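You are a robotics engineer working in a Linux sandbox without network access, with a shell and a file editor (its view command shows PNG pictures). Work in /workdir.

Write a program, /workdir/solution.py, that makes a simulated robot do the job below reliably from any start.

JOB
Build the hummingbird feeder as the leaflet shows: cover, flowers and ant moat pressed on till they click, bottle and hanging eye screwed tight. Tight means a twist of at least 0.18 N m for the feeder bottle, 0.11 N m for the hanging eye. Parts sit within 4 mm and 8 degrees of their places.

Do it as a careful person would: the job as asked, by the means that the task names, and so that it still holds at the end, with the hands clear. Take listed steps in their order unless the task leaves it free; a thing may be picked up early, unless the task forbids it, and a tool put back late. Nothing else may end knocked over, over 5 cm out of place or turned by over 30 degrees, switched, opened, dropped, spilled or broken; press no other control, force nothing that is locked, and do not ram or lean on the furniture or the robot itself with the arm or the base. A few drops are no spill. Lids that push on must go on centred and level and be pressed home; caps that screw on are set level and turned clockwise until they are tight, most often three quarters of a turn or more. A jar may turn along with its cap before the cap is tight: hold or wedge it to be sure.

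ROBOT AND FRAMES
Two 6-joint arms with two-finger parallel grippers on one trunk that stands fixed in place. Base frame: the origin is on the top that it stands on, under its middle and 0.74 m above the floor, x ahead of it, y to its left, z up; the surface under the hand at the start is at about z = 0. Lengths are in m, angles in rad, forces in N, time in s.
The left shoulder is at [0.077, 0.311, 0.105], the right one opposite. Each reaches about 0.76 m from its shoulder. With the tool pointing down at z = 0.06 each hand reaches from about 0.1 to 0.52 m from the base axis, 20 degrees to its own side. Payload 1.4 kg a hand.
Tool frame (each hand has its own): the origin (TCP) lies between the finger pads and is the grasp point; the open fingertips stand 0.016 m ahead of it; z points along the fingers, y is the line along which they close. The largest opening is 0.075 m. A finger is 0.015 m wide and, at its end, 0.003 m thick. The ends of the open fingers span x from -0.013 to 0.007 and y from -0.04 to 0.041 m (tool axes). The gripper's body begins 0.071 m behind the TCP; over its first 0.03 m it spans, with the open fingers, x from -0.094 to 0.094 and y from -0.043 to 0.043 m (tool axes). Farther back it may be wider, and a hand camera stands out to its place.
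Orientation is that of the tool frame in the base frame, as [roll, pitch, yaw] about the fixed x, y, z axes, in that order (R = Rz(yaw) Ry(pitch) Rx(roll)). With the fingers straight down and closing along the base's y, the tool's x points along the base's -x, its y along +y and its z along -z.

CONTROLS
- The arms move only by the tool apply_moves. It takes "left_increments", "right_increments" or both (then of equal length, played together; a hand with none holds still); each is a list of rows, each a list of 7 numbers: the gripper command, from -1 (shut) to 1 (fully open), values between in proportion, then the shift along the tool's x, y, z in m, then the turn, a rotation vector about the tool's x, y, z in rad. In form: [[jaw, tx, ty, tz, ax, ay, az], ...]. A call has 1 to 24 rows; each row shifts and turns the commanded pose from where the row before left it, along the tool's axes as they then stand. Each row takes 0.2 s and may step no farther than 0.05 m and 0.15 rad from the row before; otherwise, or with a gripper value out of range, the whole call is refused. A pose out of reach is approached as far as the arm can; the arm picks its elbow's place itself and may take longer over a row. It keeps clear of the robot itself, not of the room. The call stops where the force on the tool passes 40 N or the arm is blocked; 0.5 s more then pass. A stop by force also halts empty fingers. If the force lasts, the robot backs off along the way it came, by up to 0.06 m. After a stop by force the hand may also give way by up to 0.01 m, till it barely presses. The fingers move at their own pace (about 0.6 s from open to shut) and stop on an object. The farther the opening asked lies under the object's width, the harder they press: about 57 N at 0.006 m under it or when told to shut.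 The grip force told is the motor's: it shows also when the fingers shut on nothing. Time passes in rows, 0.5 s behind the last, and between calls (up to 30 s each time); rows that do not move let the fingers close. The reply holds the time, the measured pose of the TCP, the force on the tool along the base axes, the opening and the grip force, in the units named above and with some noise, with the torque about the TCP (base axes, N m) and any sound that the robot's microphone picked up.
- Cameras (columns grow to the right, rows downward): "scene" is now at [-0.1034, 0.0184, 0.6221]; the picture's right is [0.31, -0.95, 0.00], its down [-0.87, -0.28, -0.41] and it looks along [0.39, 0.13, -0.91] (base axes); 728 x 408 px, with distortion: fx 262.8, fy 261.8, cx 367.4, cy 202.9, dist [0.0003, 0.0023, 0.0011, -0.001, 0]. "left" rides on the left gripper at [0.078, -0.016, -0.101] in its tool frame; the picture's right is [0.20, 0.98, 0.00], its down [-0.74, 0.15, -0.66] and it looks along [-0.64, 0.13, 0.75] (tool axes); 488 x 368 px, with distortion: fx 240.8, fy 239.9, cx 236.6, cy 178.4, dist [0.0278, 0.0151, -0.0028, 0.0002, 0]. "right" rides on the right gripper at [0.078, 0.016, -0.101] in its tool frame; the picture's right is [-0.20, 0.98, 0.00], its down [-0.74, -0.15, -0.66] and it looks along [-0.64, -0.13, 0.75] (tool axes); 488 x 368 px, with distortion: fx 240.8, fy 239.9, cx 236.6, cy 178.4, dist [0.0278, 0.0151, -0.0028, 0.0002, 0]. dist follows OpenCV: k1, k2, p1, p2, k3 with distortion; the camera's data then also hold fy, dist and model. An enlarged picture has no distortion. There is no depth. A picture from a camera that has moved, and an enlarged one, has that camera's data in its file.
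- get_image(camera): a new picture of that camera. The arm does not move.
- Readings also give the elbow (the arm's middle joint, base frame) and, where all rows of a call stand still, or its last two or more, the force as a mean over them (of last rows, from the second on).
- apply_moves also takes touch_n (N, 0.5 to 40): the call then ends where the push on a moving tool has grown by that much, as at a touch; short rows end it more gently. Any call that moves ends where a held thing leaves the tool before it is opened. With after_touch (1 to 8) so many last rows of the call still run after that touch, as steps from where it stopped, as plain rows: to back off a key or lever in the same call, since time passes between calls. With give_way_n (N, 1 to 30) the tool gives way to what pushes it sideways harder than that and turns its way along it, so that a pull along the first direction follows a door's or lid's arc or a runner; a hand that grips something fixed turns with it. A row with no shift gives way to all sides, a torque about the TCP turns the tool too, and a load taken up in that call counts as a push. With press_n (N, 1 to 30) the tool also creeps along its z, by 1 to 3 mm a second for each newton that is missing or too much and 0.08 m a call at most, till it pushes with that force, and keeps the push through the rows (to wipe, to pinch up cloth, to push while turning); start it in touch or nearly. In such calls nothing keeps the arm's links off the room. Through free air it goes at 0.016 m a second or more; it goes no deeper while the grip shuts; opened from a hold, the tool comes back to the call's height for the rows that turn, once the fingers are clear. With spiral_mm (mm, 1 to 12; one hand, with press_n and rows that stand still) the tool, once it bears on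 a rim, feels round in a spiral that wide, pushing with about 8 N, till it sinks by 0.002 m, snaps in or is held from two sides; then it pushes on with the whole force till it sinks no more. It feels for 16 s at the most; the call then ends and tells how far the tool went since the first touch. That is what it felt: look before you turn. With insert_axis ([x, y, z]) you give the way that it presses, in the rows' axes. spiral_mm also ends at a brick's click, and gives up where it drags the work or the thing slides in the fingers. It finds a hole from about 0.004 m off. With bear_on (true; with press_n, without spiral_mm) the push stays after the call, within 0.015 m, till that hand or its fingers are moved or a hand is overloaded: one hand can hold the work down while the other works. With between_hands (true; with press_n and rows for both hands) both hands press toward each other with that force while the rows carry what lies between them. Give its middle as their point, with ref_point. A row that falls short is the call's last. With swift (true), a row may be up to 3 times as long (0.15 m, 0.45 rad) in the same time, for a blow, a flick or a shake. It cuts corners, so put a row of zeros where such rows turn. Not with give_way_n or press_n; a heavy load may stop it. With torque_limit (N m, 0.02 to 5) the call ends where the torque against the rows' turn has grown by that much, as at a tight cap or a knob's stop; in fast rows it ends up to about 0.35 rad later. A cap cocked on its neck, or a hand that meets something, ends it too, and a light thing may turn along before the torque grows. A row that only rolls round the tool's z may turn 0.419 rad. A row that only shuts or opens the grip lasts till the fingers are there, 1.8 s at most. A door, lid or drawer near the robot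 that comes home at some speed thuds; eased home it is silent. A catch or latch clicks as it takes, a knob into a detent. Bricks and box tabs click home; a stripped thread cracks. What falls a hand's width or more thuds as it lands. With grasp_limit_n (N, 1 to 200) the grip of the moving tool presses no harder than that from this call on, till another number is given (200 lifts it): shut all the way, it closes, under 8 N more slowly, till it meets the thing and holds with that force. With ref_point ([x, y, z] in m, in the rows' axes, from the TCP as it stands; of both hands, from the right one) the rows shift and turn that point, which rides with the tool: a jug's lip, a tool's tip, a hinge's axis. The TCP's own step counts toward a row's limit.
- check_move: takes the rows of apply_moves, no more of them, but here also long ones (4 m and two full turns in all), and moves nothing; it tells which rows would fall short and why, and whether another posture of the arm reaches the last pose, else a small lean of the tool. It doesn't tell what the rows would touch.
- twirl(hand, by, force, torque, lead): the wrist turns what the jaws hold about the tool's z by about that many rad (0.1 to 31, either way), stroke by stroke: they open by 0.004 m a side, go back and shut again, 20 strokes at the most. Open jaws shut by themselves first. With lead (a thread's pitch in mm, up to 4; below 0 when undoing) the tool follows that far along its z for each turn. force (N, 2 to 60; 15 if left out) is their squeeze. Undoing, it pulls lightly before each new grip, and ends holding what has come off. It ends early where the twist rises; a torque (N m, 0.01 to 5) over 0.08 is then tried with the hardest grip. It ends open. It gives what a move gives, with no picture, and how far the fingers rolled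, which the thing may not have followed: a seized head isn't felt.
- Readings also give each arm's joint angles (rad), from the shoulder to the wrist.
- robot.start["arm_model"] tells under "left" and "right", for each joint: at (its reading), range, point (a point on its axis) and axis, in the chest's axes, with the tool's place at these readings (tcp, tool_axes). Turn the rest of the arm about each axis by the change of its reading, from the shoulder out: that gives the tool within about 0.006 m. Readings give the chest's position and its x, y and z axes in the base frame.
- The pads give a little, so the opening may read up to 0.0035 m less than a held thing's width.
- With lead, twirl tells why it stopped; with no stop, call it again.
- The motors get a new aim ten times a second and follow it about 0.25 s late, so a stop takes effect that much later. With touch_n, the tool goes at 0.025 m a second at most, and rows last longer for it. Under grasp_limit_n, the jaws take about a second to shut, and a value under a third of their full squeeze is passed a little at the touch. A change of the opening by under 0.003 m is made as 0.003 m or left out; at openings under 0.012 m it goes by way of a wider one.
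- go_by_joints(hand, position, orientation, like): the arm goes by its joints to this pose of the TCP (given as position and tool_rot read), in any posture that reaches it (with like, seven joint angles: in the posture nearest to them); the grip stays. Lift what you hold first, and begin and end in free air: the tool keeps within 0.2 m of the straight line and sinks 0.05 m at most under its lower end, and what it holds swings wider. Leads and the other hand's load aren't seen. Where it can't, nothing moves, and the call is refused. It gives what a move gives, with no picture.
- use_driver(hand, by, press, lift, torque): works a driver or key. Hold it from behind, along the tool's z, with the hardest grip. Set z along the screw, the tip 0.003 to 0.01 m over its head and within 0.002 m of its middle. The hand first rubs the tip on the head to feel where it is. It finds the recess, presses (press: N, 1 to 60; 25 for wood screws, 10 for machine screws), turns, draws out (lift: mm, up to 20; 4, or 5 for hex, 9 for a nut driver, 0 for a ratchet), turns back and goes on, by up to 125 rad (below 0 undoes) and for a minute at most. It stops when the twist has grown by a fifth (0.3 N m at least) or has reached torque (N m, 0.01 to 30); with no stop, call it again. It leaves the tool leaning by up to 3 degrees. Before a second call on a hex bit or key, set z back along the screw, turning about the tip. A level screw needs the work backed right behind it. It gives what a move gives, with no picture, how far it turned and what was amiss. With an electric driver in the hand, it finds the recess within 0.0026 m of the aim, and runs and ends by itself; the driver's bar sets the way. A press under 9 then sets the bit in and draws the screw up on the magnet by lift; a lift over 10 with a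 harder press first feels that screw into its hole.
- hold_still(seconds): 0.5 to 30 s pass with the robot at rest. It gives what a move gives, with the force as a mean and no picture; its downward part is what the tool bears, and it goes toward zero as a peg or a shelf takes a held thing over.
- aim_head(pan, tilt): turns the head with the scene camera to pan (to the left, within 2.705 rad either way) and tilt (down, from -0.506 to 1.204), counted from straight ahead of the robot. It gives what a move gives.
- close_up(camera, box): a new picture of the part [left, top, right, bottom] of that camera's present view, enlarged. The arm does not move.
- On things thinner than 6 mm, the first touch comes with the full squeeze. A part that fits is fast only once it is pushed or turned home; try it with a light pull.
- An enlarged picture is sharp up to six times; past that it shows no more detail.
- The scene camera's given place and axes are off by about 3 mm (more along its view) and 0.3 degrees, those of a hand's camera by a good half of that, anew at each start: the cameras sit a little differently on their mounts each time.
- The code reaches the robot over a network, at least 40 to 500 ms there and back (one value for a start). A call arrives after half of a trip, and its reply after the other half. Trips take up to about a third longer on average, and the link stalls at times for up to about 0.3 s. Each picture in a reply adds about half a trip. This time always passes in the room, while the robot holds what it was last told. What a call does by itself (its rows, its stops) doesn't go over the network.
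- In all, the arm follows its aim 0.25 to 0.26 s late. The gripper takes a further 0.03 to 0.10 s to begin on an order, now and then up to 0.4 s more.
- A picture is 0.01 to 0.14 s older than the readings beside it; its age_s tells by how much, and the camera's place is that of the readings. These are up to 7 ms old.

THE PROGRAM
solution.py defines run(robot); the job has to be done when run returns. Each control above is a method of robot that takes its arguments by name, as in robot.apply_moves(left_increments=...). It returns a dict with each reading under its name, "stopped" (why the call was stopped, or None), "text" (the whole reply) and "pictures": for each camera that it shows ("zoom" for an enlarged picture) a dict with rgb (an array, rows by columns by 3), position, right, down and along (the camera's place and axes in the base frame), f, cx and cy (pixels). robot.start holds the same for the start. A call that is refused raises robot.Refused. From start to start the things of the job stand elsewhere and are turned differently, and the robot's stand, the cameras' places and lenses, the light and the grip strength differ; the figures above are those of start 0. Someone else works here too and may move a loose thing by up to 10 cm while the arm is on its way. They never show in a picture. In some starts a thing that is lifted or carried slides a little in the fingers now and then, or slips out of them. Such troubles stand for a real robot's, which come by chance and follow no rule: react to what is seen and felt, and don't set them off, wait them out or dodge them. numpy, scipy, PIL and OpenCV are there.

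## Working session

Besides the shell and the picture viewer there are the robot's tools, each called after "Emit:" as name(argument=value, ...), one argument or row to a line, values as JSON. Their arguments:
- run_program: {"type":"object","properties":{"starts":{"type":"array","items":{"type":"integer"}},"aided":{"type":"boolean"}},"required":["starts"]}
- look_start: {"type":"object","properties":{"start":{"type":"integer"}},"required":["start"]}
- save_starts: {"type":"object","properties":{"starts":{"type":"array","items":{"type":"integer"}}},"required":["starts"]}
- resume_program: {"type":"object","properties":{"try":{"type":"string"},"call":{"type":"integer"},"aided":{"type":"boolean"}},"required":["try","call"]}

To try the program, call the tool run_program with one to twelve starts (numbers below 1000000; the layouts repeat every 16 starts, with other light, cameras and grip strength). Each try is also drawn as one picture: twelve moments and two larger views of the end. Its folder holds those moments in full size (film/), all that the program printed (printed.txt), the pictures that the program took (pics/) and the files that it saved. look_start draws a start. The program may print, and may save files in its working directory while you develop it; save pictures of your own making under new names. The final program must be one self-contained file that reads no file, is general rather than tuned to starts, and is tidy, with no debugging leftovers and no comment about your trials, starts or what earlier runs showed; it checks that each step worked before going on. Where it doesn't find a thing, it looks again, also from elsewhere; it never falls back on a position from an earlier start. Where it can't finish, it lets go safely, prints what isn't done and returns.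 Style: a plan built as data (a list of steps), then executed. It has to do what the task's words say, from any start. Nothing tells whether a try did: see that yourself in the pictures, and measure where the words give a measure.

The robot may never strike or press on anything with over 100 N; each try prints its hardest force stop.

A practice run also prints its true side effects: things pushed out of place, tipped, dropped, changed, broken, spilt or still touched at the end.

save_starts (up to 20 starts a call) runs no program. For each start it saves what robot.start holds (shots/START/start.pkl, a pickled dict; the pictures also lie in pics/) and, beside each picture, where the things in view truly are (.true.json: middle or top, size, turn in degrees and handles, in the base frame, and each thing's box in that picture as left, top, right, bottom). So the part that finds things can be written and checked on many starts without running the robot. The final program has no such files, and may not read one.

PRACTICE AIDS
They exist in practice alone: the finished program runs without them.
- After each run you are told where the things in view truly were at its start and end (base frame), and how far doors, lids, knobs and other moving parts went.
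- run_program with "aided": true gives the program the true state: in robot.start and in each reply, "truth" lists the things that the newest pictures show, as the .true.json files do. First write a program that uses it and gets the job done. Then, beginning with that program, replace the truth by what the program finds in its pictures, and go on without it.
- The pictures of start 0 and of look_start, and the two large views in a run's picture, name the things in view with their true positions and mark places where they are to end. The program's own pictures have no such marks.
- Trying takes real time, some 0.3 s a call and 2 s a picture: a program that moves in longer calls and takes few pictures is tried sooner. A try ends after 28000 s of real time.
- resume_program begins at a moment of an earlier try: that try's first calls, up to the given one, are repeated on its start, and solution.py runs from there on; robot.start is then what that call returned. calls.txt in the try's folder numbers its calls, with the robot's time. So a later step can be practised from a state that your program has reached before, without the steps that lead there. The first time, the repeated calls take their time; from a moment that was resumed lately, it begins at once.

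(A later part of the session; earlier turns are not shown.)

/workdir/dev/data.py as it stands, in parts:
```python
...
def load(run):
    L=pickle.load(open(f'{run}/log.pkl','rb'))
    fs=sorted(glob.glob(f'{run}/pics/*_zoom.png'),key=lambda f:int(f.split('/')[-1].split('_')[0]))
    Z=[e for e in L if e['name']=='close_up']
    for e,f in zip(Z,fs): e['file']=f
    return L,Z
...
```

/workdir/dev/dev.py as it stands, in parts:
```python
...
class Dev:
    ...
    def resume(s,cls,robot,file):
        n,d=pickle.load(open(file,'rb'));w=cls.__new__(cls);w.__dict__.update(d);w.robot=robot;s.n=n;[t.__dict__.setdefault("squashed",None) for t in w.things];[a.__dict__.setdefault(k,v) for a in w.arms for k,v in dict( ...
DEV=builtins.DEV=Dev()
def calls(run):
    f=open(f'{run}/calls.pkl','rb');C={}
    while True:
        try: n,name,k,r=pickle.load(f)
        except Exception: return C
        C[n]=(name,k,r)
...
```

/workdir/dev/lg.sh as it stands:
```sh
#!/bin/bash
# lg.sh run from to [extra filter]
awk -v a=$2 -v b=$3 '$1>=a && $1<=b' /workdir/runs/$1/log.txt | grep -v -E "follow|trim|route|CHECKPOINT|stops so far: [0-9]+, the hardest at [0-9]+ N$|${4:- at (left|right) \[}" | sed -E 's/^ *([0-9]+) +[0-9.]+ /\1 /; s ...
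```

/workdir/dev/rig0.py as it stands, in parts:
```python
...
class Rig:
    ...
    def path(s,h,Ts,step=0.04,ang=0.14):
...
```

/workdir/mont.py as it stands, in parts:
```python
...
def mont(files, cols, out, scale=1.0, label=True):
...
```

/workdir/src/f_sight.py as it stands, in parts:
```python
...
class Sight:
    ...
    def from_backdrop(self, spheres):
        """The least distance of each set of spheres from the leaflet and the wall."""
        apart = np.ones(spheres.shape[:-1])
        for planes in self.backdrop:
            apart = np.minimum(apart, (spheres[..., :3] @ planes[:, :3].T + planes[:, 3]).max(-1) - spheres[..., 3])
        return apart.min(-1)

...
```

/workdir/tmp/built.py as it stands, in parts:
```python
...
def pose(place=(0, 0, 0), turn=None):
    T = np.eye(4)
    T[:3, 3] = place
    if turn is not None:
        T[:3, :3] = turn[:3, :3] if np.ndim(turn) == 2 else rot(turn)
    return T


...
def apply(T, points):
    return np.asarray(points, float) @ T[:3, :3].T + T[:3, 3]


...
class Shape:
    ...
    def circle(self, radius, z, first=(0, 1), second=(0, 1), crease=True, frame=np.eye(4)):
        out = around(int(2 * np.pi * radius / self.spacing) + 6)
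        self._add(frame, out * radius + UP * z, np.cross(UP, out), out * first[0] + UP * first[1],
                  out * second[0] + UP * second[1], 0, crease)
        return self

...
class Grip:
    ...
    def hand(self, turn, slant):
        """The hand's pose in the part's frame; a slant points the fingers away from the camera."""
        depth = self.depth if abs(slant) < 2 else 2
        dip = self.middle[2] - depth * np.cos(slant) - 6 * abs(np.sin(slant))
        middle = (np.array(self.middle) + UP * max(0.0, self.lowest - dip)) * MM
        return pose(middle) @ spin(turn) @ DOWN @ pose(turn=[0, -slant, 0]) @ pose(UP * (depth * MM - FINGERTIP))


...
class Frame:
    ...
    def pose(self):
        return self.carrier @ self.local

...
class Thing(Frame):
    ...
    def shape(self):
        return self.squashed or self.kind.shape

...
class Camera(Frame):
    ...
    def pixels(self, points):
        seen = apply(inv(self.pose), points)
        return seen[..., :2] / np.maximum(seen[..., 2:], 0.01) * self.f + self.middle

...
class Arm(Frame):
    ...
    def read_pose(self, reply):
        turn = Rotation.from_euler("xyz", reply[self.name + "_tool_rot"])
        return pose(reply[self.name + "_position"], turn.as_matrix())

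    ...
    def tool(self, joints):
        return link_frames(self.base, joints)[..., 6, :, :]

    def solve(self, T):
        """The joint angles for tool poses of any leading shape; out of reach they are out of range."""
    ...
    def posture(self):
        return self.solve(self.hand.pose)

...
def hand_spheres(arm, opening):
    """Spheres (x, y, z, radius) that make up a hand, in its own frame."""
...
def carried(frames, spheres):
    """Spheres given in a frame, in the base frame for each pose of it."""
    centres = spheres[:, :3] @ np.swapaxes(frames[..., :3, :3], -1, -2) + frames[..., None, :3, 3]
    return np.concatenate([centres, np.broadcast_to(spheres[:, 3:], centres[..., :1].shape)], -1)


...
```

```bash
cd /workdir; W=170 bash dev/lg.sh 043_start111 139 205 | head -70; ls runs/043_start111/fits | grep fail; cat runs/043_start111/printed.txt
```

```text
139 !! apply_moves None right hand out of reach, approached as far as the arm can: row 24 (row 24: the arm would meet the robot's body; short by 0.004 m and 0.017 rad)
139 FAILURE the right arm was stopped on its way
146 CARRY valve 7.71 left -0.80 True
151 .look left valve sup 0.94 508 sur 3 d [0.6 -1.0 -2.1] [-0.2 0.6 3.3] at [132.9 252.7 0.2] 0.08
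151   align [-0.2 0.5 2.1] [0.6 0.1 -2.8] [-0.1 0.2 0.3 0.2 0.1 -0.9]
152 !! apply_moves None the left forearm leant on something, up to 14 N
153 !! apply_moves None the left forearm leant on something, up to 14 N
154 .look left valve sup 0.95 514 sur 1 d [0.2 0.5 0.0] [0.4 -0.1 -2.8] at [132.9 252.7 0.2] 0.09
154   align [0.2 0.4 -3.4] [0.0 0.2 1.3] [0.2 0.4 -0.4 0.0 0.1 0.4]
155 !! apply_moves None the left forearm leant on something, up to 18 N
156 !! apply_moves None the left forearm leant on something, up to 17 N
157 .look left valve sup 0.93 523 sur 0 d [-0.1 0.1 -0.0] [-0.1 0.0 0.4] at [132.9 252.7 0.2] 0.09
157   align [1.1 1.9 -2.8] [0.1 -0.1 0.0] [1.1 1.9 -0.4 0.0 -0.0 0.0]
161 .look left valve sup 0.95 514 sur 2 d [0.3 -0.0 0.1] [-0.4 0.3 3.0] at [132.9 252.7 0.2] 0.10
161   align [-0.4 0.7 1.1] [-0.3 -0.2 -1.8] [-0.4 0.7 0.1 -0.1 -0.1 -0.6]
162 !! apply_moves None the left forearm leant on something, up to 21 N
163 !! apply_moves None the left forearm leant on something, up to 20 N
163 FAILURE the fingers do not get down around the valve
168 CARRY valve 10.65 right -0.80 True
173 .look right valve sup 0.95 534 sur 3 d [-2.0 -1.9 -0.5] [0.3 -0.3 -0.2] at [132.8 252.7 0.3] 0.12
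173   align [2.8 -4.2 -7.6] [-1.4 0.6 0.1] [1.3 -1.9 -1.0 -0.5 0.3 0.0]
179 .look right valve sup 0.97 510 sur 2 d [0.5 0.7 -0.9] [0.2 0.1 0.5] at [132.8 252.7 0.3] 0.13
179   align [-0.1 -0.3 0.5] [-0.2 0.0 -0.5] [-0.1 -0.2 0.1 -0.1 0.0 -0.2]
182 .look right valve sup 0.97 525 sur 17 d [0.7 1.2 -0.5] [-0.0 -0.1 -0.2] at [132.8 252.6 0.3] 0.12
182   align [-0.7 -1.4 -0.9] [0.5 -0.3 0.1] [-0.7 -1.4 -0.1 0.2 -0.1 0.0]
186 .look right valve sup 0.98 510 sur 9 d [0.3 0.9 -0.0] [0.1 -0.1 -0.1] at [132.8 252.6 0.3] 0.14
186   align [0.2 0.3 -0.5] [0.3 -0.2 -0.4] [0.2 0.3 -0.1 0.1 -0.1 -0.1]
189 .look right valve sup 0.99 507 sur 1 d [0.5 -0.1 0.2] [-0.0 -0.0 -0.3] at [132.8 252.6 0.3] 0.14
189   align [0.8 1.5 -9.0] [-0.2 0.1 -0.1] [0.8 1.5 -1.1 -0.1 0.0 -0.0]
191 .look right valve sup 0.96 514 sur 2 d [-0.2 0.4 0.2] [-0.1 -0.1 -0.2] at [132.8 252.6 0.3] 0.12
191   align [0.1 -0.2 3.6] [0.4 -0.1 -0.0] [0.1 -0.2 0.5 0.2 -0.1 -0.0]
193 FAILURE the fingers do not get down around the valve
198 CARRY valve 11.25 left -0.80 True
202 !! apply_moves None left hand out of reach, approached as far as the arm can: row 6 (row 6: the arm would meet the robot's body; short by 0.006 m and 0.035 rad)
202 FAILURE the left arm was stopped on its way
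0103_fail_scene.jpg
0104_fail_left.jpg
0105_fail_right.jpg
0140_fail_scene.jpg
0141_fail_left.jpg
0142_fail_right.jpg
0164_fail_scene.jpg
0165_fail_left.jpg
0166_fail_right.jpg
0194_fail_scene.jpg
0195_fail_left.jpg
0196_fail_right.jpg
0203_fail_scene.jpg
0204_fail_left.jpg
0205_fail_right.jpg
0236_fail_scene.jpg
0237_fail_left.jpg
0238_fail_right.jpg
0264_fail_scene.jpg
0265_fail_left.jpg
0266_fail_right.jpg
0292_fail_scene.jpg
0293_fail_left.jpg
0294_fail_right.jpg
FAILURE the valve is not where it was
FAILURE the right arm was stopped on its way
FAILURE the fingers do not get down around the valve
FAILURE the fingers do not get down around the valve
FAILURE the left arm was stopped on its way
FAILURE the fingers do not get down around the valve
FAILURE the fingers do not get down around the valve
FAILURE the fingers do not get down around the valve
Stopped: the fingers do not get down around the valve. Not done: valve, perch, cover, flower, ring, bottle, moat, eye.
```

```bash
cd /workdir; cat mont.py; F=runs/043_start111/fits; python3 mont.py tmp/a.png 2 1.0 $F/0164_fail_scene.jpg $F/0194_fail_scene.jpg $F/0165_fail_left.jpg $F/0196_fail_right.jpg
```

```text
import sys, cv2, numpy as np
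def mont(files, cols, out, scale=1.0, label=True):
    ims=[cv2.imread(f) if isinstance(f,str) else f for f in files]
    if scale!=1: ims=[cv2.resize(i,None,fx=scale,fy=scale,interpolation=cv2.INTER_AREA if scale<1 else cv2.INTER_CUBIC) for i in ims]
    h=max(i.shape[0] for i in ims); w=max(i.shape[1] for i in ims)
    rows=(len(ims)+cols-1)//cols
    M=np.zeros((rows*h,cols*w,3),np.uint8)
    for k,i in enumerate(ims):
        r,c=divmod(k,cols); M[r*h:r*h+i.shape[0],c*w:c*w+i.shape[1]]=i
        if label and isinstance(files[k],str):
            cv2.putText(M,'/'.join(files[k].split('/')[-3::2])[-34:-4],(c*w+3,r*h+12),0,0.4,(0,255,255),1)
    cv2.imwrite(out,M)
if __name__=='__main__':
    mont(sys.argv[4:],int(sys.argv[2]),sys.argv[1],float(sys.argv[3]))
```

View /workdir/tmp/a.png

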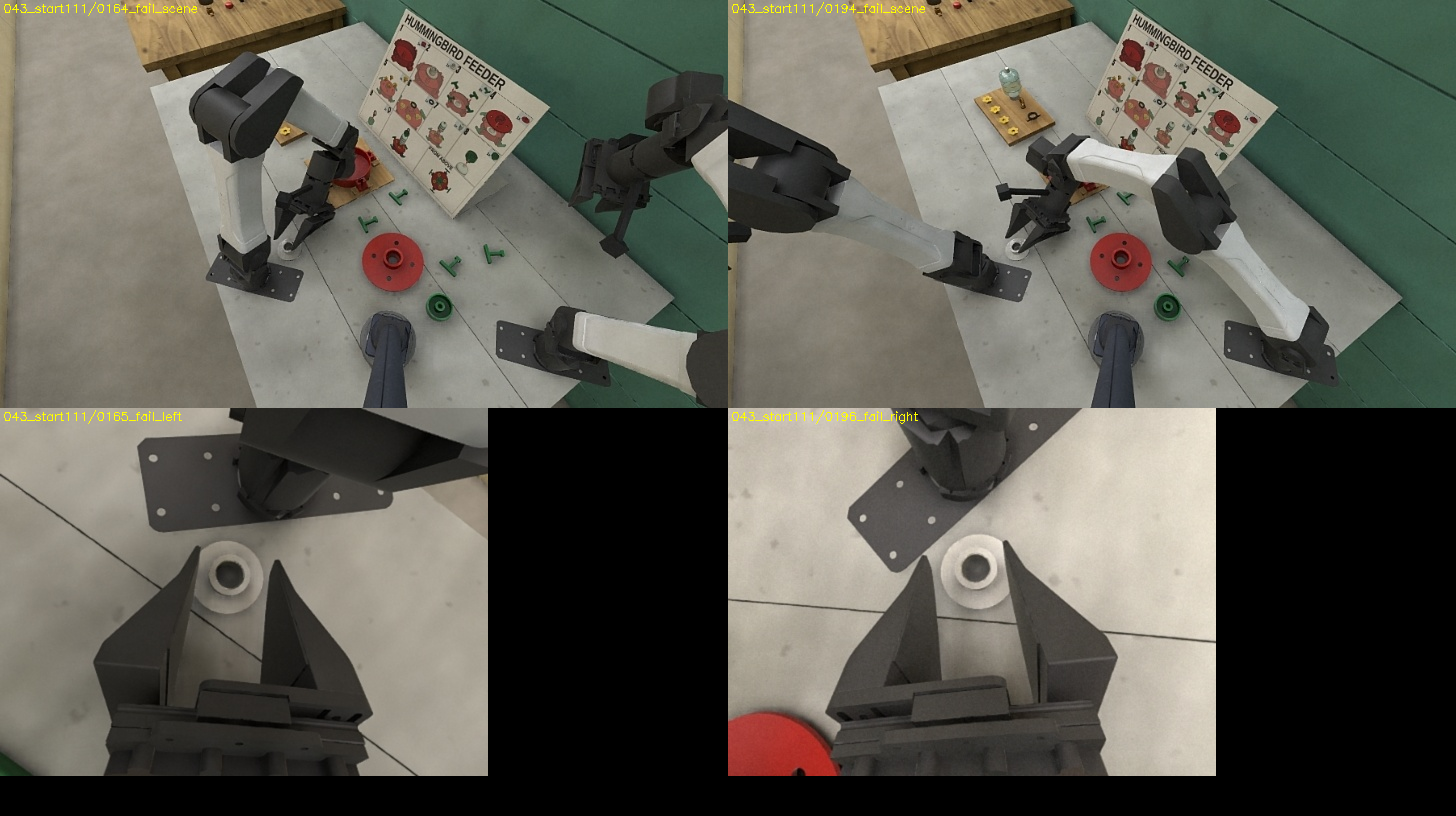

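```bash
cd /workdir; awk '$1>=151 && $1<=163' runs/043_start111/log.txt | grep " at " | grep -v look | cut -c1-130; awk '$1>=179 && $1<=193' runs/043_start111/log.txt | grep " at " | grep -v look | cut -c1-130; W=170 bash dev/lg.sh 043_start111 203 300 'look| at ' | head -40
```

```text
 152  191.8 ..  at left [138.4 251.3 34.5] F [-0.1 3.1 4.1] M [9.0 17.0 6.0] w 43.90 strain [-2.2 2.7 1.5 -4.8 -0.8 0.9]
 153  193.8 ..  at left [139.4 250.7 47.8] F [0.2 -0.8 -2.1] M [-2.0 -4.0 5.0] w 43.90 strain [0.2 -0.5 -0.6 1.1 -0.4 0.5]
 155  196.5 ..  at left [136.8 249.5 34.6] F [-1.1 -0.7 6.1] M [10.0 25.0 -10.0] w 43.90 strain [1.8 2.4 1.2 -3.3 0.2 -0.4]
 156  198.5 ..  at left [138.0 248.9 47.2] F [-0.4 -0.3 -1.8] M [-6.0 -6.0 -4.0] w 43.90 strain [0.8 -0.8 -0.5 1.1 -0.1 -0.1]
 158  199.6 ..  at left [139.2 249.9 43.1] F [0.5 -0.9 -0.6] M [2.0 0.0 0.0] w 43.90 strain [0.0 -0.4 -0.0 0.3 -0.4 -0.0]
 159  200.6 ..  at left [139.2 249.9 43.1] F [0.1 -0.5 0.2] M [0.0 1.0 3.0] w 43.90 strain [0.0 -0.4 0.0 0.3 -0.4 0.0]
 160  201.5 ..  at left [139.4 250.3 43.3] F [0.5 0.0 -0.2] M [-1.0 3.0 -1.0] w 43.90 strain [0.3 -0.3 0.0 0.3 -0.1 0.0]
 162  203.9 ..  at left [138.1 252.2 35.5] F [-0.3 1.1 5.8] M [16.0 25.0 5.0] w 43.90 strain [-1.7 2.0 1.4 -3.0 -0.5 0.8]
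 163  205.9 ..  at left [138.5 251.8 50.0] F [0.3 -0.3 -0.6] M [-1.0 -2.0 2.0] w 43.90 strain [0.0 -0.5 -0.6 0.7 -0.3 0.4]
 180  233.8 ..  at right [138.1 249.5 30.6] F [-1.1 -2.8 5.0] M [-18.0 -52.0 -19.0] w 43.90 strain [0.6 0.5 2.8 -5.6 0.6 1.0]
 181  235.8 ..  at right [140.4 250.4 45.4] F [-1.0 -2.0 -1.8] M [5.0 -1.0 -3.0] w 43.90 strain [0.6 -1.0 0.4 -0.5 0.4 -0.0]
 183  237.5 ..  at right [137.7 248.2 44.9] F [0.8 0.9 0.0] M [0.0 -1.0 -4.0] w 43.90 strain [0.3 -0.3 -0.3 0.8 0.2 -0.4]
 184  238.4 ..  at right [138.1 248.0 44.9] F [2.6 3.4 -0.6] M [-8.0 -3.0 -2.0] w 43.90 strain [0.1 -0.0 -0.0 -0.6 0.1 -0.0]
 185  239.4 ..  at right [139.0 248.5 44.8] F [-0.2 0.6 -0.6] M [0.0 -2.0 2.0] w 43.90 strain [0.2 -0.1 0.2 -0.7 -0.0 0.1]
 187  241.8 ..  at right [135.9 247.0 30.9] F [2.9 1.2 8.3] M [-32.0 -90.0 -45.0] w 43.60 strain [0.3 0.9 1.5 -4.3 0.6 1.0]
 188  243.9 ..  at right [137.8 248.0 53.3] F [-1.3 -2.8 -2.2] M [5.0 -4.0 0.0] w 43.90 strain [0.3 -0.4 -0.2 0.3 0.4 0.2]
 190  245.7 ..  at right [138.4 249.1 40.6] F [-4.2 -6.2 0.1] M [1.0 -3.0 1.0] w 43.90 strain [0.2 0.3 0.2 -1.0 0.2 0.1]
 192  248.0 ..  at right [137.8 247.7 33.6] F [2.4 3.4 7.5] M [-33.0 -86.0 -38.0] w 43.60 strain [0.8 1.2 0.3 -1.4 1.2 0.4]
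 193  250.1 ..  at right [137.5 245.9 48.6] F [0.2 -0.4 -0.7] M [3.0 -5.0 1.0] w 43.90 strain [0.3 -0.3 -1.6 1.3 0.4 0.1]
206 CARRY valve 13.82 right -0.80 True
211   align [-8.2 -1.8 1.2] [-0.9 0.3 0.1] [-3.7 -0.8 0.2 -0.4 0.1 0.0]
213   align [-0.4 1.0 1.5] [0.8 -0.5 -0.4] [-0.2 0.5 0.2 0.3 -0.2 -0.1]
216   align [-1.0 -0.2 0.7] [0.4 -0.5 0.3] [-1.0 -0.2 0.1 0.2 -0.2 0.1]
219   align [0.4 3.0 -2.6] [-0.0 -0.3 -0.1] [0.4 3.0 -0.3 -0.0 -0.1 -0.0]
225   align [-1.3 -0.6 1.6] [-0.8 0.1 0.6] [-1.3 -0.6 0.2 -0.3 0.1 0.2]
233   align [-0.9 -0.1 0.6] [-0.9 0.1 0.3] [-0.9 -0.1 0.1 -0.4 0.0 0.1]
235 FAILURE the fingers do not get down around the valve
240 CARRY valve 14.08 left -0.80 True
245   align [4.3 3.2 7.1] [-0.5 -1.3 0.9] [2.0 1.5 0.9 -0.2 -0.5 0.3]
248   align [0.5 0.2 3.2] [-0.1 -0.0 0.2] [0.2 0.1 0.4 -0.0 -0.0 0.1]
251   align [2.4 -0.2 -2.5] [0.3 -0.7 -0.0] [2.4 -0.2 -0.3 0.1 -0.3 -0.0]
255   align [-0.6 -0.0 0.9] [0.4 0.3 -0.4] [-0.6 -0.0 0.1 0.2 0.1 -0.1]
258   align [1.3 0.3 -2.9] [0.2 -0.6 -0.4] [1.3 0.3 -0.4 0.1 -0.2 -0.1]
261   align [-0.4 0.8 0.1] [0.2 0.2 -0.1] [-0.4 0.8 0.0 0.1 0.1 -0.0]
263 FAILURE the fingers do not get down around the valve
268 CARRY valve 16.68 right -0.80 True
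273   align [-3.8 -1.2 3.5] [-0.4 1.0 0.6] [-1.7 -0.6 0.4 -0.2 0.4 0.2]
277   align [1.9 0.6 4.7] [0.7 -0.1 0.2] [0.9 0.3 0.6 0.3 -0.0 0.1]
280   align [-1.4 -1.3 -5.1] [-1.4 -0.3 0.1] [-1.4 -1.3 -0.6 -0.6 -0.1 0.0]
282   align [-1.1 -0.7 -0.6] [-0.8 -0.6 0.2] [-1.1 -0.7 -0.1 -0.3 -0.3 0.1]
285   align [-3.1 -1.4 -2.9] [-0.7 0.3 0.3] [-3.1 -1.4 -0.4 -0.3 0.1 0.1]
289   align [-0.4 0.5 1.2] [-0.4 -1.0 -0.0] [-0.4 0.5 0.2 -0.2 -0.4 -0.0]
291 FAILURE the fingers do not get down around the valve
```

```bash
cd /workdir; W=170 bash dev/lg.sh 043_start100 340 400 | head -70; cat runs/043_start100/printed.txt; grep -l "leant" runs/04*/log.txt runs/03*/log.txt
```

```text
340 .look left dish sup 0.82 873 sur 4 d [0.6 -0.1 -0.5] [0.1 0.1 -0.2] at [290.3 148.3 6.1] 0.12
341 .look left perch sup 0.88 185 sur 8 d [-0.1 0.4 0.8] [1.8 -2.7 -2.3] at [0.2 62.6 12.4] 3.65
341 off perch [-0.1 -0.2 0.6] [1.1 3.6 0.4] 0
341 CARRY perch 1.91 left 0.00 False
345 .look left perch sup 0.95 214 sur 4 d [-0.5 0.8 -0.1] [0.5 0.5 0.2] at [397.3 -15.7 0.1] 0.34
345   align [-0.9 0.5 -1.6] [0.4 -0.2 -0.0] [-0.4 0.2 -0.2 0.2 -0.1 -0.0]
347 .look left perch sup 0.95 214 sur 3 d [0.2 -0.2 0.1] [0.3 0.3 -0.1] at [397.4 -15.6 0.1] 0.46
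347   align [-0.9 -0.7 -1.7] [0.1 0.2 0.0] [-0.8 -0.6 -1.3 0.0 0.1 0.0]
349 .look left perch sup 0.96 212 sur 4 d [0.1 0.4 0.2] [0.1 0.1 0.0] at [397.4 -15.7 0.1] 0.48
349   align [-0.6 -1.0 -0.5] [0.0 -0.0 0.1] [-0.5 -0.8 -0.4 0.0 -0.0 0.1]
350 gripped perch 5.90 6.80
352 .look left perch sup 0.97 191 sur 1 d [0.5 -0.3 -0.0] [-0.2 0.1 -0.3] at [11.8 32.7 17.7] 0.40
355 .look left perch sup 0.91 191 sur 2 d [0.1 0.1 -0.1] [0.0 0.3 0.1] at [11.9 32.7 17.7] 0.17
356 .look left dish sup 0.80 1239 sur 3 d [0.1 -0.4 0.8] [-0.2 -0.0 -0.4] at [290.4 148.3 6.0] 0.10
356   offset [0.4 -1.5 29.8] [-0.2 -0.0 -0.3]
358 .look left perch sup 0.91 191 sur 1 d [-0.0 -0.0 -0.2] [0.3 -0.1 -0.0] at [11.9 32.7 17.6] 0.09
359 .look left dish sup 0.79 1128 sur 3 d [0.3 -0.1 -0.5] [-0.0 0.0 -0.1] at [290.3 148.3 6.1] 0.10
359   offset [0.4 -0.6 15.5] [-0.0 0.0 0.0]
359   align [0.3 0.3 0.7] [-0.2 -0.6 -0.0] [0.2 0.7 0.4 -0.1 -0.5 -0.0]
361 .look left perch sup 0.90 169 sur 8 d [0.1 0.1 -0.3] [0.1 0.3 0.2] at [11.9 32.7 17.6] 1.32
362 .look left dish sup 0.79 1075 sur 2 d [0.1 0.3 -0.1] [-0.0 -0.1 0.1] at [290.3 148.3 6.1] 0.10
362   offset [-0.4 -0.1 8.6] [0.3 1.2 0.1]
364 .look left perch sup 0.86 152 sur 38 d [-0.3 -0.1 0.5] [0.2 -0.8 -0.0] at [11.6 32.4 17.9] 1.07
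365 .look left dish sup 0.81 980 sur 2 d [0.2 -0.0 0.1] [-0.0 -0.2 0.2] at [290.3 148.3 6.1] 0.10
365   offset [-0.1 0.4 -0.1] [-0.1 -1.1 -0.5]
366 .look left perch sup 0.87 149 sur 0 d [0.0 0.0 0.0] [-0.0 0.0 0.0] at [11.6 32.4 17.9] 1.02
367 .look left dish sup 0.81 979 sur 1 d [0.1 -0.0 0.1] [-0.0 -0.2 0.1] at [290.3 148.3 6.1] 0.10
367   offset [-0.0 0.4 -0.1] [-0.2 -1.0 -0.5]
371 .look left dish sup 0.80 1267 sur 1 d [-0.0 0.2 -0.1] [-0.0 -0.1 0.1] at [290.3 148.3 6.1] 0.10
372 .look left perch sup 0.87 177 sur 13 d [0.3 1.2 -1.9] [0.0 3.9 3.3] at [62.5 -0.1 13.8] 3.94
372 off perch [-0.2 -0.1 2.0] [-1.1 3.8 -0.4] 0
372 CARRY perch 2.55 right -0.10 False
377 .look right perch sup 0.91 217 sur 10 d [-0.2 0.1 -0.1] [1.4 -0.6 -0.5] at [500.8 -186.7 0.1] 0.50
377   align [-1.1 -1.2 -0.2] [1.1 0.2 0.2] [-0.5 -0.5 -0.0 0.4 0.1 0.1]
379 .look right perch sup 0.92 216 sur 8 d [-0.4 -0.4 -0.1] [0.8 -0.3 -0.3] at [500.8 -186.7 0.2] 0.78
379   align [0.6 -1.3 -0.4] [0.5 0.0 -0.3] [0.5 -1.1 -0.3 0.4 0.0 -0.2]
380 gripped perch 5.90 6.80
382 .look right perch sup 0.82 195 sur 2 d [-0.7 0.1 0.1] [0.4 -0.7 -0.2] at [11.1 32.5 19.2] 1.75
383 !! apply_moves stopped in row 20 (right hand): the arm was blocked (forearm on something outside); the commanded pose is now the measured one the right forearm leant 
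383 FAILURE the right arm was stopped on its way
387 !! apply_moves None stops so far: 1
388 !! apply_moves None stops so far: 1
389 !! apply_moves None stops so far: 1
390 !! apply_moves None stops so far: 1
391 !! apply_moves None stops so far: 1
392 .look right perch sup 0.55 194 sur 0 d [0.0 -0.2 1.0] [-1.1 0.0 -0.1] at [11.1 32.5 19.2] 16.75
393 .look right perch sup 0.54 191 sur 0 d [-0.1 -0.3 1.8] [-1.6 -0.8 -0.3] at [11.1 32.5 19.2] 16.75
394 .look right perch sup 0.60 156 sur 0 d [-0.6 0.3 15.5] [-15.6 18.6 7.5] at [11.1 32.5 19.2] 16.75
395 !! apply_moves None stops so far: 1
396 !! apply_moves None stops so far: 1
397 .look right perch sup 0.94 194 sur 21 d [0.0 -0.2 0.7] [-1.2 0.2 -0.2] at [10.9 32.5 19.5] 1.13
398 !! apply_moves None stops so far: 1
399 !! apply_moves None stops so far: 1
400 !! apply_moves None stops so far: 1
FAILURE the right arm was stopped on its way
FAILURE the left arm was stopped on its way
The feeder is built.
runs/043_start100/log.txt
runs/043_start111/log.txt
```

```bash
cd /workdir; F=runs/043_start100/fits; ls $F | grep fail; grep -E "leaflet|FAILURE|!!" runs/043_start100/log.txt | grep -v "stops so far: 1$" | cut -c1-300 | head -12; python3 mont.py tmp/a.png 2 1.0 $F/038*_fail_*.jpg $F/0392_perch.jpg
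```

```text
0384_fail_scene.jpg
0385_fail_left.jpg
0386_fail_right.jpg
0468_fail_scene.jpg
0469_fail_left.jpg
0470_fail_right.jpg
  17    5.8 leaflet 0.93 [-86.4 -5.8 50.0 38.7 0.0 0.0 100.0 -26.5 6.7 -99.8 0.0 -17.0 -6.7 99.8 0.0 -25.0]
  55   33.7 leaflet 0.93 [-86.4 -5.8 50.0 38.7 0.0 0.0 100.0 -26.5 6.7 -99.8 0.0 -17.0 -6.7 99.8 0.0 -25.0]
 383  618.8 !! apply_moves stopped in row 20 (right hand): the arm was blocked (forearm on something outside); the commanded pose is now the measured one the right forearm leant on something, up to 17 N | stops so far: 1 | stopped in row 20 (right hand): the arm was blocked (forearm on something out
 383  618.8 FAILURE the right arm was stopped on its way
 467  755.7 !! apply_moves stopped in row 12 (left hand): the held thing left the tool; the commanded pose is now the measured one stops so far: 1 | stopped in row 12 (left hand): the held thing left the tool; the commanded pose is now the measured one
 467  755.7 FAILURE the left arm was stopped on its way
```

View /workdir/tmp/a.png

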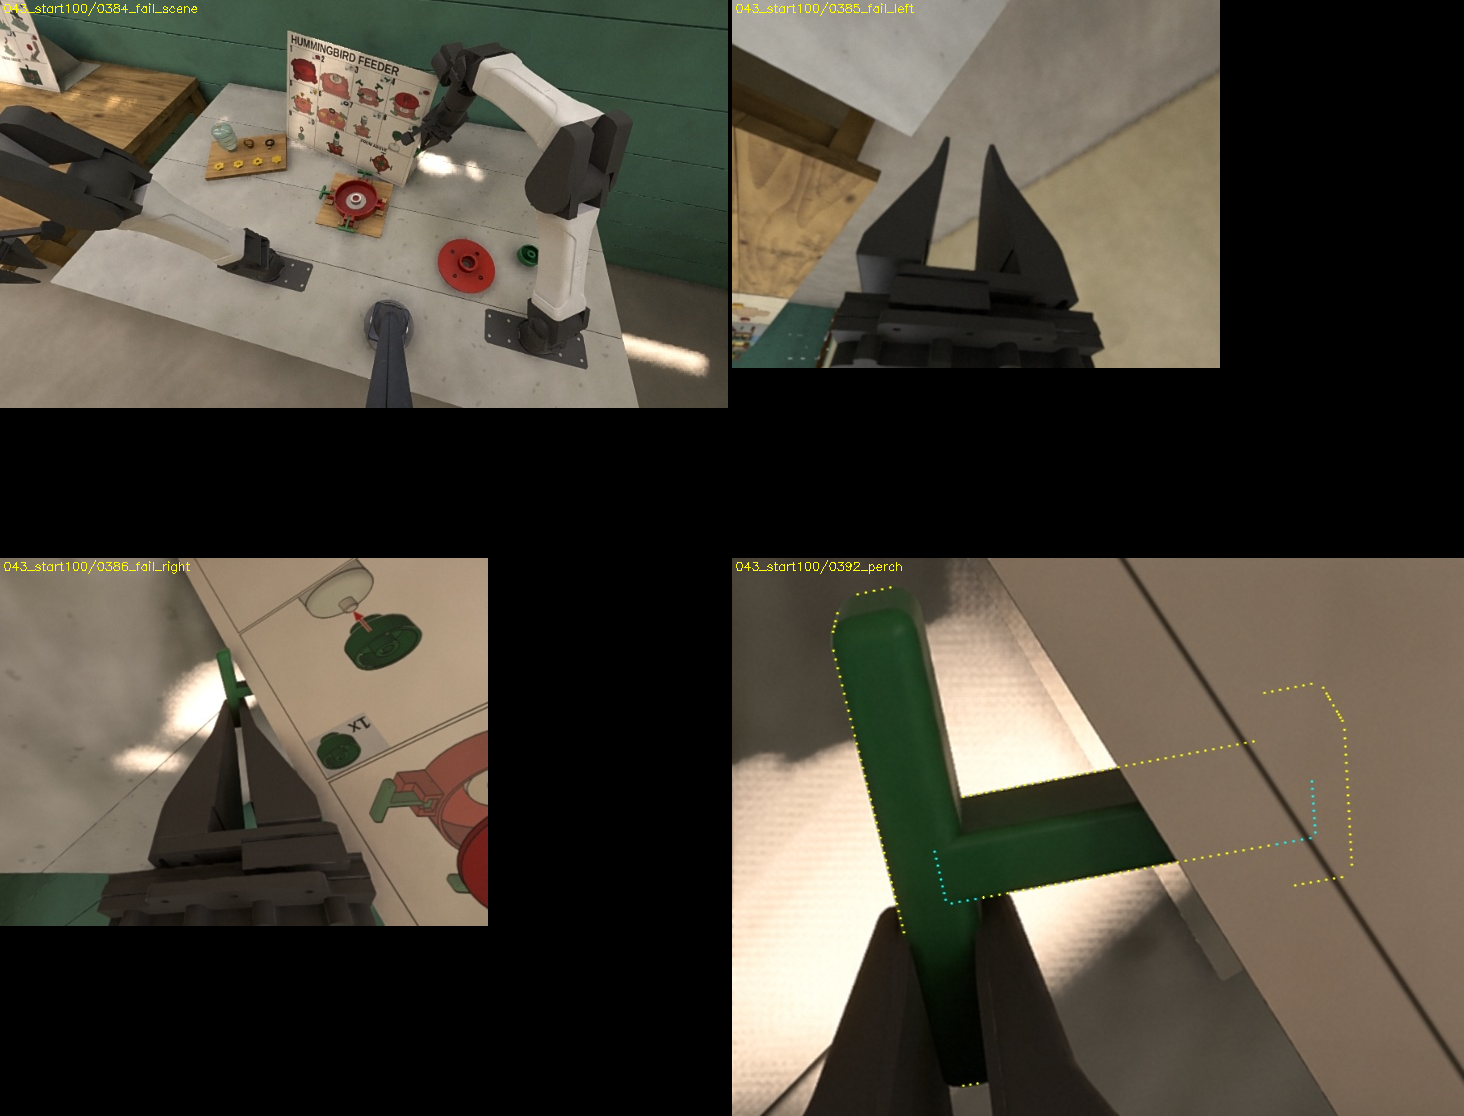

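```bash
cd /workdir; cat > tmp/c1.py <<'E'
import sys;sys.path.insert(0,'/workdir/dev')
from dev import *
from l_plan import *
w=DEV.resume(Assembly,None,'runs/043_start100/cp_fail383.pkl')
a=w.arms[1];print(a.hand.pose.round(3),a.posture.round(2))
sp=carried(a.hand.pose,hand_spheres(a,a.opening));d=w.from_backdrop(sp[:,None]);print(d.min(),sp[d.argmin()],d.argmin(),len(d))
C=calls('runs/043_start100')
print(C[383][2]['text'][-600:])
im=cv2.imread('runs/043_start100/fits/0384_fail_scene.jpg');im=cv2.resize(im,None,fx=2,fy=2)
P=w.backdrop[0]
for i in (2,3):
  for z in (0,0.265):
    p=np.linalg.solve(np.array([P[0,:3],P[i,:3],[0,0,1]]),[-P[0,3],-P[i,3],z]);print(p);u=w.scene.pixels(p)*2;cv2.circle(im,tuple(int(v) for v in u),4,(0,0,255),-1)
cv2.imwrite('tmp/a.png',im[:500,400:1200])
E
python3 tmp/c1.py; awk '$1>=372 && $1<=383' runs/043_start100/log.txt | grep -E "route| at right" | cut -c1-120
```

```text
[[-0.863  0.453  0.222  0.421]
 [ 0.49   0.858  0.156  0.004]
 [-0.12   0.243 -0.963  0.128]
 [ 0.     0.     0.     1.   ]] [0.62 0.63 0.76 1.48 0.   1.12]
0.06512809481965101 [ 0.47518084 -0.03371281  0.22126649  0.024     ] 44 57
 -1.7, 0.4]
right_moment: [0.04, -0.1, -0.08]
right_grip_width: 0.0059
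right_finger_force: 56.1
right_joint angles: [0.614, 0.593, 0.0, 1.052, 1.183, 1.531, 1.136]
right_elbow: [0.197, -0.203, 0.3239]
right joints allow a turn about the tool's z of: [0.873, -3.316]
the right forearm leant on something, up to 17 N
chest position: [0.0002, 0.0001, 0.1049]
chest axes: [[1.0, 0.0002, 0.0], [-0.0002, 1.0, 0.0], [0.0, 0.0, 1.0]]
head pan, tilt: [0.251, 0.998]
stops so far: 1
stopped in row 20 (right hand): the arm was blocked (forearm on something outside); the commanded pose is now the measured one
[ 0.45745487 -0.14004571  0.        ]
[ 0.6101112  -0.12976212  0.265     ]
[0.42922584 0.27900455 0.        ]
[0.58188217 0.28928814 0.265     ]
 372  587.3 ..route 3.03 0.00 21
 374  597.2 ..route 2.11 0.00 0
 375  603.0 ..  at right [467.3 -194.3 41.1] F [-4.4 -0.9 0.3] M [-2.0 4.0 6.0] w 22.70 strain [0.6 0.5 -0.5 -0.5 -0.5 0
 376  604.4 ..  at right [467.5 -194.2 41.2] F [-2.5 -0.9 0.3] M [-1.0 5.0 1.0] w 22.70 strain [0.6 0.6 -0.5 -0.4 -0.5 0
 378  607.6 ..  at right [465.5 -193.3 17.9] F [0.0 1.2 1.7] M [-1.0 8.0 1.0] w 22.70 strain [-1.3 0.6 0.5 -0.6 -0.5 -0.
 380  609.8 ..  at right [465.8 -193.7 18.1] F [-0.8 0.3 1.4] M [-4.0 7.0 0.0] w 5.90 strain [-1.0 0.6 0.6 -0.6 -0.6 -0.
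 381  613.2 ..  at right [464.8 -193.2 40.8] F [0.0 0.4 -1.7] M [1.0 1.0 -2.0] w 5.90 strain [-1.0 -1.1 -0.8 0.8 -0.4 -0
 382  613.2 ..route 1.56 0.00 28
 383  618.8 ..  at right [421.4 3.8 127.7] F [2.3 -1.7 0.4] M [4.0 -10.0 -8.0] w 5.90 strain [45.3 8.4 -4.0 12.5 -5.5 -2
```

View /workdir/tmp/a.png

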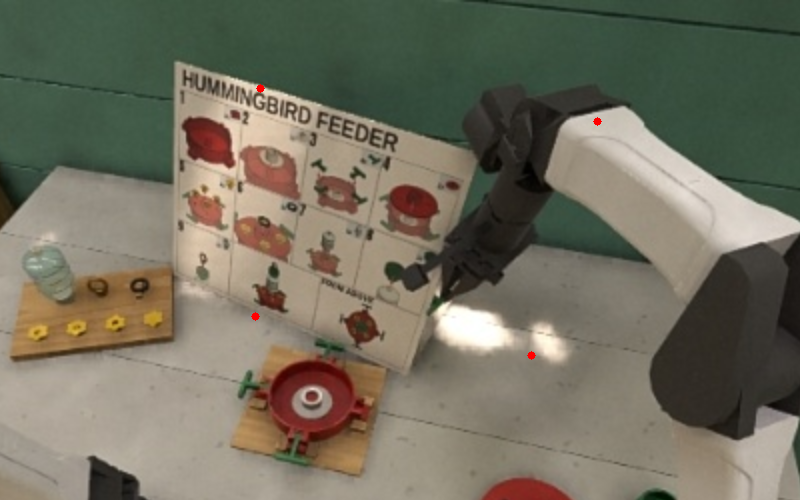

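```bash
cd /workdir; ls runs/043_start100 runs/043_start100/film; ls runs/043_start100/pics | head -30; F=runs/043_start100; python3 mont.py tmp/a.png 3 0.6 $(ls $F/film/* | head -12)
```

```text
runs/043_start100:
calls.pkl
calls.txt
cp_bottle0.pkl
cp_cal.pkl
cp_cover0.pkl
cp_eye0.pkl
cp_fail383.pkl
cp_fail467.pkl
cp_flower0.pkl
cp_flower1.pkl
cp_flower2.pkl
cp_flower3.pkl
cp_moat0.pkl
cp_perch0.pkl
cp_perch1.pkl
cp_perch2.pkl
cp_perch3.pkl
cp_ring0.pkl
cp_valve0.pkl
film
film.png
fits
log.txt
pics
printed.txt
solution.py

runs/043_start100/film:
00_0s.png
01_49s.png
02_138s.png
03_222s.png
04_344s.png
05_531s.png
06_796s.png
07_994s.png
08_1223s.png
09_1505s.png
10_2051s.png
11_2292s.png
000_left.json
000_left.png
000_right.json
000_right.png
000_scene.json
000_scene.png
004_zoom.json
004_zoom.png
005_zoom.json
005_zoom.png
006_zoom.json
006_zoom.png
007_zoom.json
007_zoom.png
008_zoom.json
008_zoom.png
009_zoom.json
009_zoom.png
011_zoom.json
011_zoom.png
012_zoom.json
012_zoom.png
013_zoom.json
013_zoom.png
014_zoom.json
014_zoom.png
015_zoom.json
015_zoom.png
017_zoom.json
017_zoom.png
```

View /workdir/tmp/a.png

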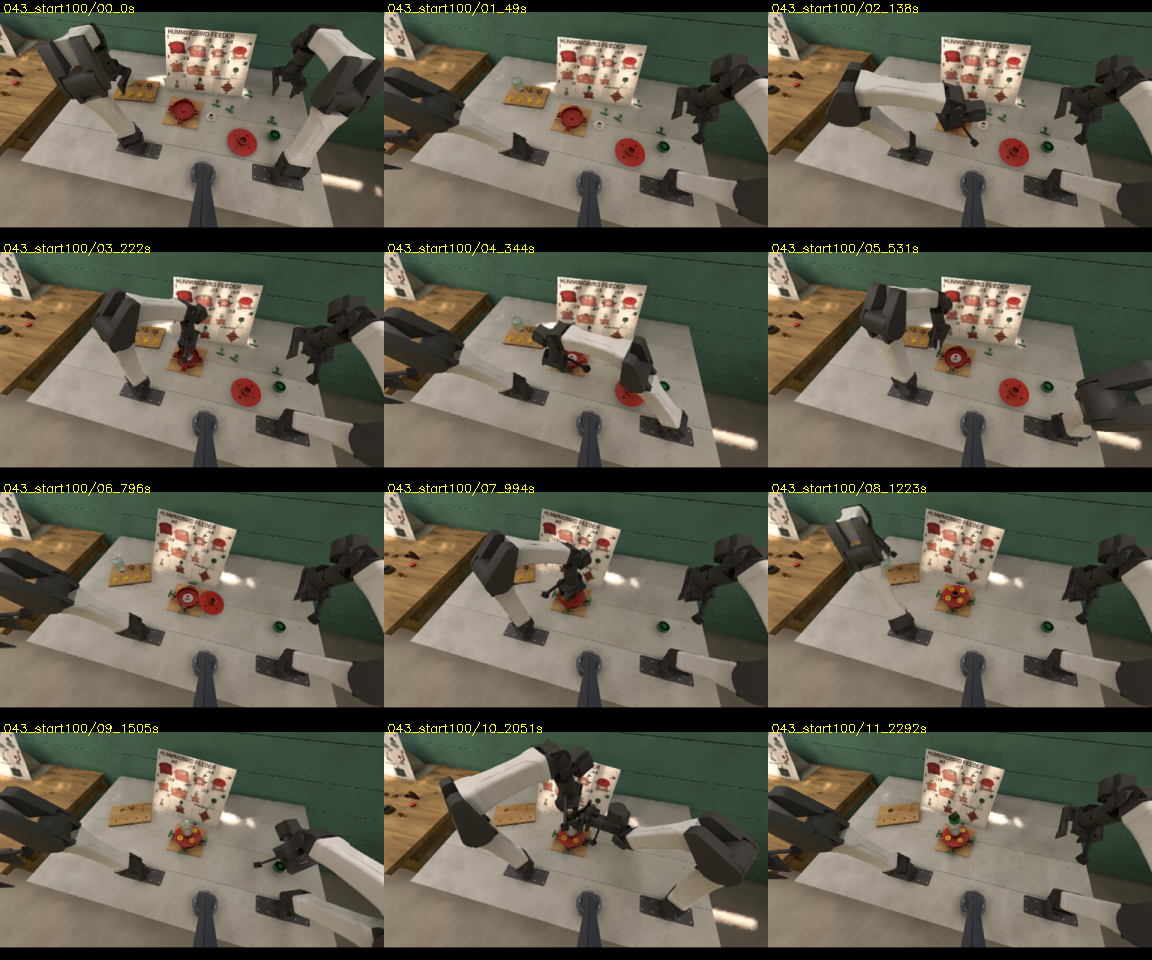

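```bash
cd /workdir; python3 - <<'E'
import json,glob
n=set()
for f in glob.glob('shots/20[0-4]/pics/*.true.json'):
    j=json.load(open(f));j=j if isinstance(j,list) else j['things']
    n|={t['name'] for t in j}
print(n)
import cv2,numpy as np
from mont import mont
ims=[]
for r in sorted(glob.glob('runs/04[0-3]_start*')):
    fs=sorted(glob.glob(r+'/film/*.png'))
    if len(fs)<12: continue
    a,b=cv2.imread(fs[2]),cv2.imread(fs[-1])
    g=lambda x:cv2.cvtColor(x,cv2.COLOR_BGR2GRAY)
    im=np.dstack([g(a),g(a),g(b)])[20:260,150:520].copy();im=cv2.resize(im,None,fx=.7,fy=.7);cv2.putText(im,r[5:],(3,12),0,.4,(0,255,255));ims.append(im)
print(len(ims));mont(ims,6,'tmp/a.png')
E
```

```text
{'parts board', 'feeder bottle', 'leaflet', 'feeder dish', 'perch', 'float valve', 'sealing ring', 'flower port', 'ant moat', 'feeder cover', 'hanging eye'}
19
```

View /workdir/tmp/a.png

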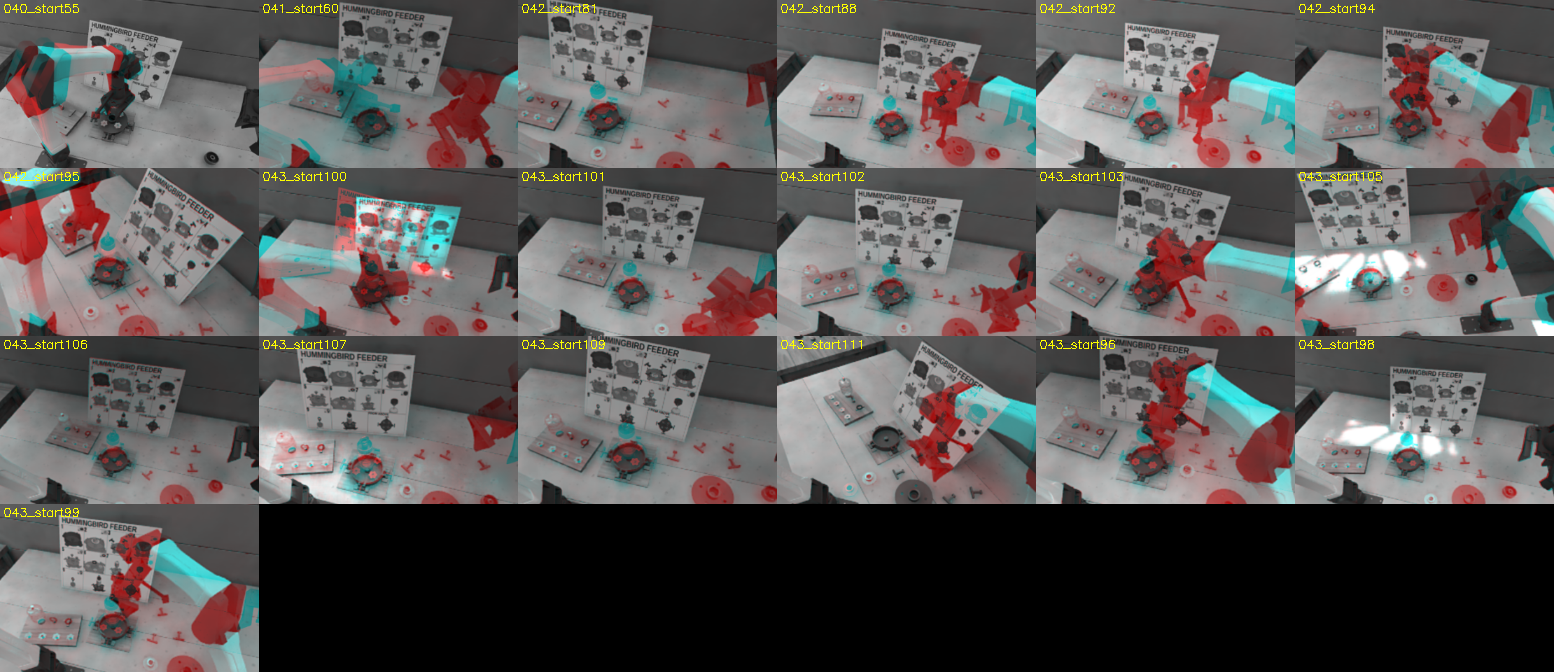

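```bash
cd /workdir; cat > tmp/c1.py <<'E'
import sys;sys.path.insert(0,'/workdir/dev')
from dev import *
from l_plan import *
import json,glob
for f in glob.glob('shots/212/pics/*scene*.true.json'):
    j=json.load(open(f));j=j if isinstance(j,list) else j['things']
    print([t for t in j if t['name'] in('leaflet','parts board')])
w=DEV.resume(Assembly,None,'runs/043_start100/cp_fail383.pkl')
a=w.arms[1]
C=calls('runs/043_start100')
T=a.read_pose(C[381][2]);off=a.posture-a.reading
load=a.load;pts=apply(load.local,load.shape.edges[::10,:3])
for r in C[383][1]['right_increments']:
    T=T@pose(r[1:4],r[4:]);H=a.tool(a.solve(T)+off)
    sp=carried(H,hand_spheres(a,a.opening));d=w.from_backdrop(sp[:,None])
    dl=w.from_backdrop(np.c_[apply(H,pts),0*pts[:,0]][:,None])
    print((H[:3,3]/MM).round(),round(d.min()/MM),d.argmin(),(sp[d.argmin()]/MM).round(),round(dl.min()/MM))
E
python3 tmp/c1.py
```

```text
[{'name': 'parts board', 'centre': [0.375, 0.442, 0.011], 'size': [0.23, 0.15, 0.021], 'yaw': -85.0, 'tilt': 0, 'foot_top_z': [0.0, 0.021], 'box': [254, 133, 341, 183]}]
[ 464. -197.   37.] 21 54 [ 496. -125.  155.   22.] 24
[ 462. -189.   43.] 28 54 [ 491. -116.  161.   22.] 17
[ 459. -177.   53.] 29 5 [ 455. -171.   40.    2.] 14
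[ 452. -156.   71.] 28 0 [ 457. -160.   57.    2.] 2
[ 446. -144.   82.] 37 0 [ 452. -148.   68.    2.] 12
[ 440. -132.   92.] 46 0 [ 446. -136.   78.    2.] 23
[ 434. -121.  103.] 56 0 [ 440. -124.   89.    2.] 35
[ 426. -111.  113.] 67 0 [ 433. -113.  100.    2.] 47
[421. -98. 110.] 69 44 [ 463. -166.  192.   24.] 50
[416. -86. 107.] 66 44 [ 463. -150.  189.   24.] 54
[416. -66. 107.] 61 44 [ 467. -129.  188.   24.] 55
[415. -47. 107.] 57 44 [ 469. -107.  187.   24.] 57
[410. -32. 105.] 56 44 [469. -88. 186.  24.] 62
[405. -16. 104.] 55 44 [467. -68. 184.  24.] 67
[400.  -1. 102.] 56 44 [465. -48. 183.  24.] 72
[393.  14. 100.] 57 44 [461. -29. 181.  24.] 78
[379.  20.  91.] 60 44 [452. -14. 173.  24.] 87
[365.  24.  83.] 63 44 [442.  -0. 164.  24.] 97
[352.  32.  75.] 67 44 [432.  15. 155.  24.] 104
[338.  38.  67.] 71 44 [421.  31. 146.  24.] 112
[327.  43.  61.] 75 44 [411.  43. 139.  24.] 118
[316.  48.  55.] 80 44 [400.  55. 131.  24.] 125
[302.  53.  48.] 86 44 [387.  68. 122.  24.] 133
[298.  54.  45.] 88 44 [383.  73. 119.  24.] 136
```

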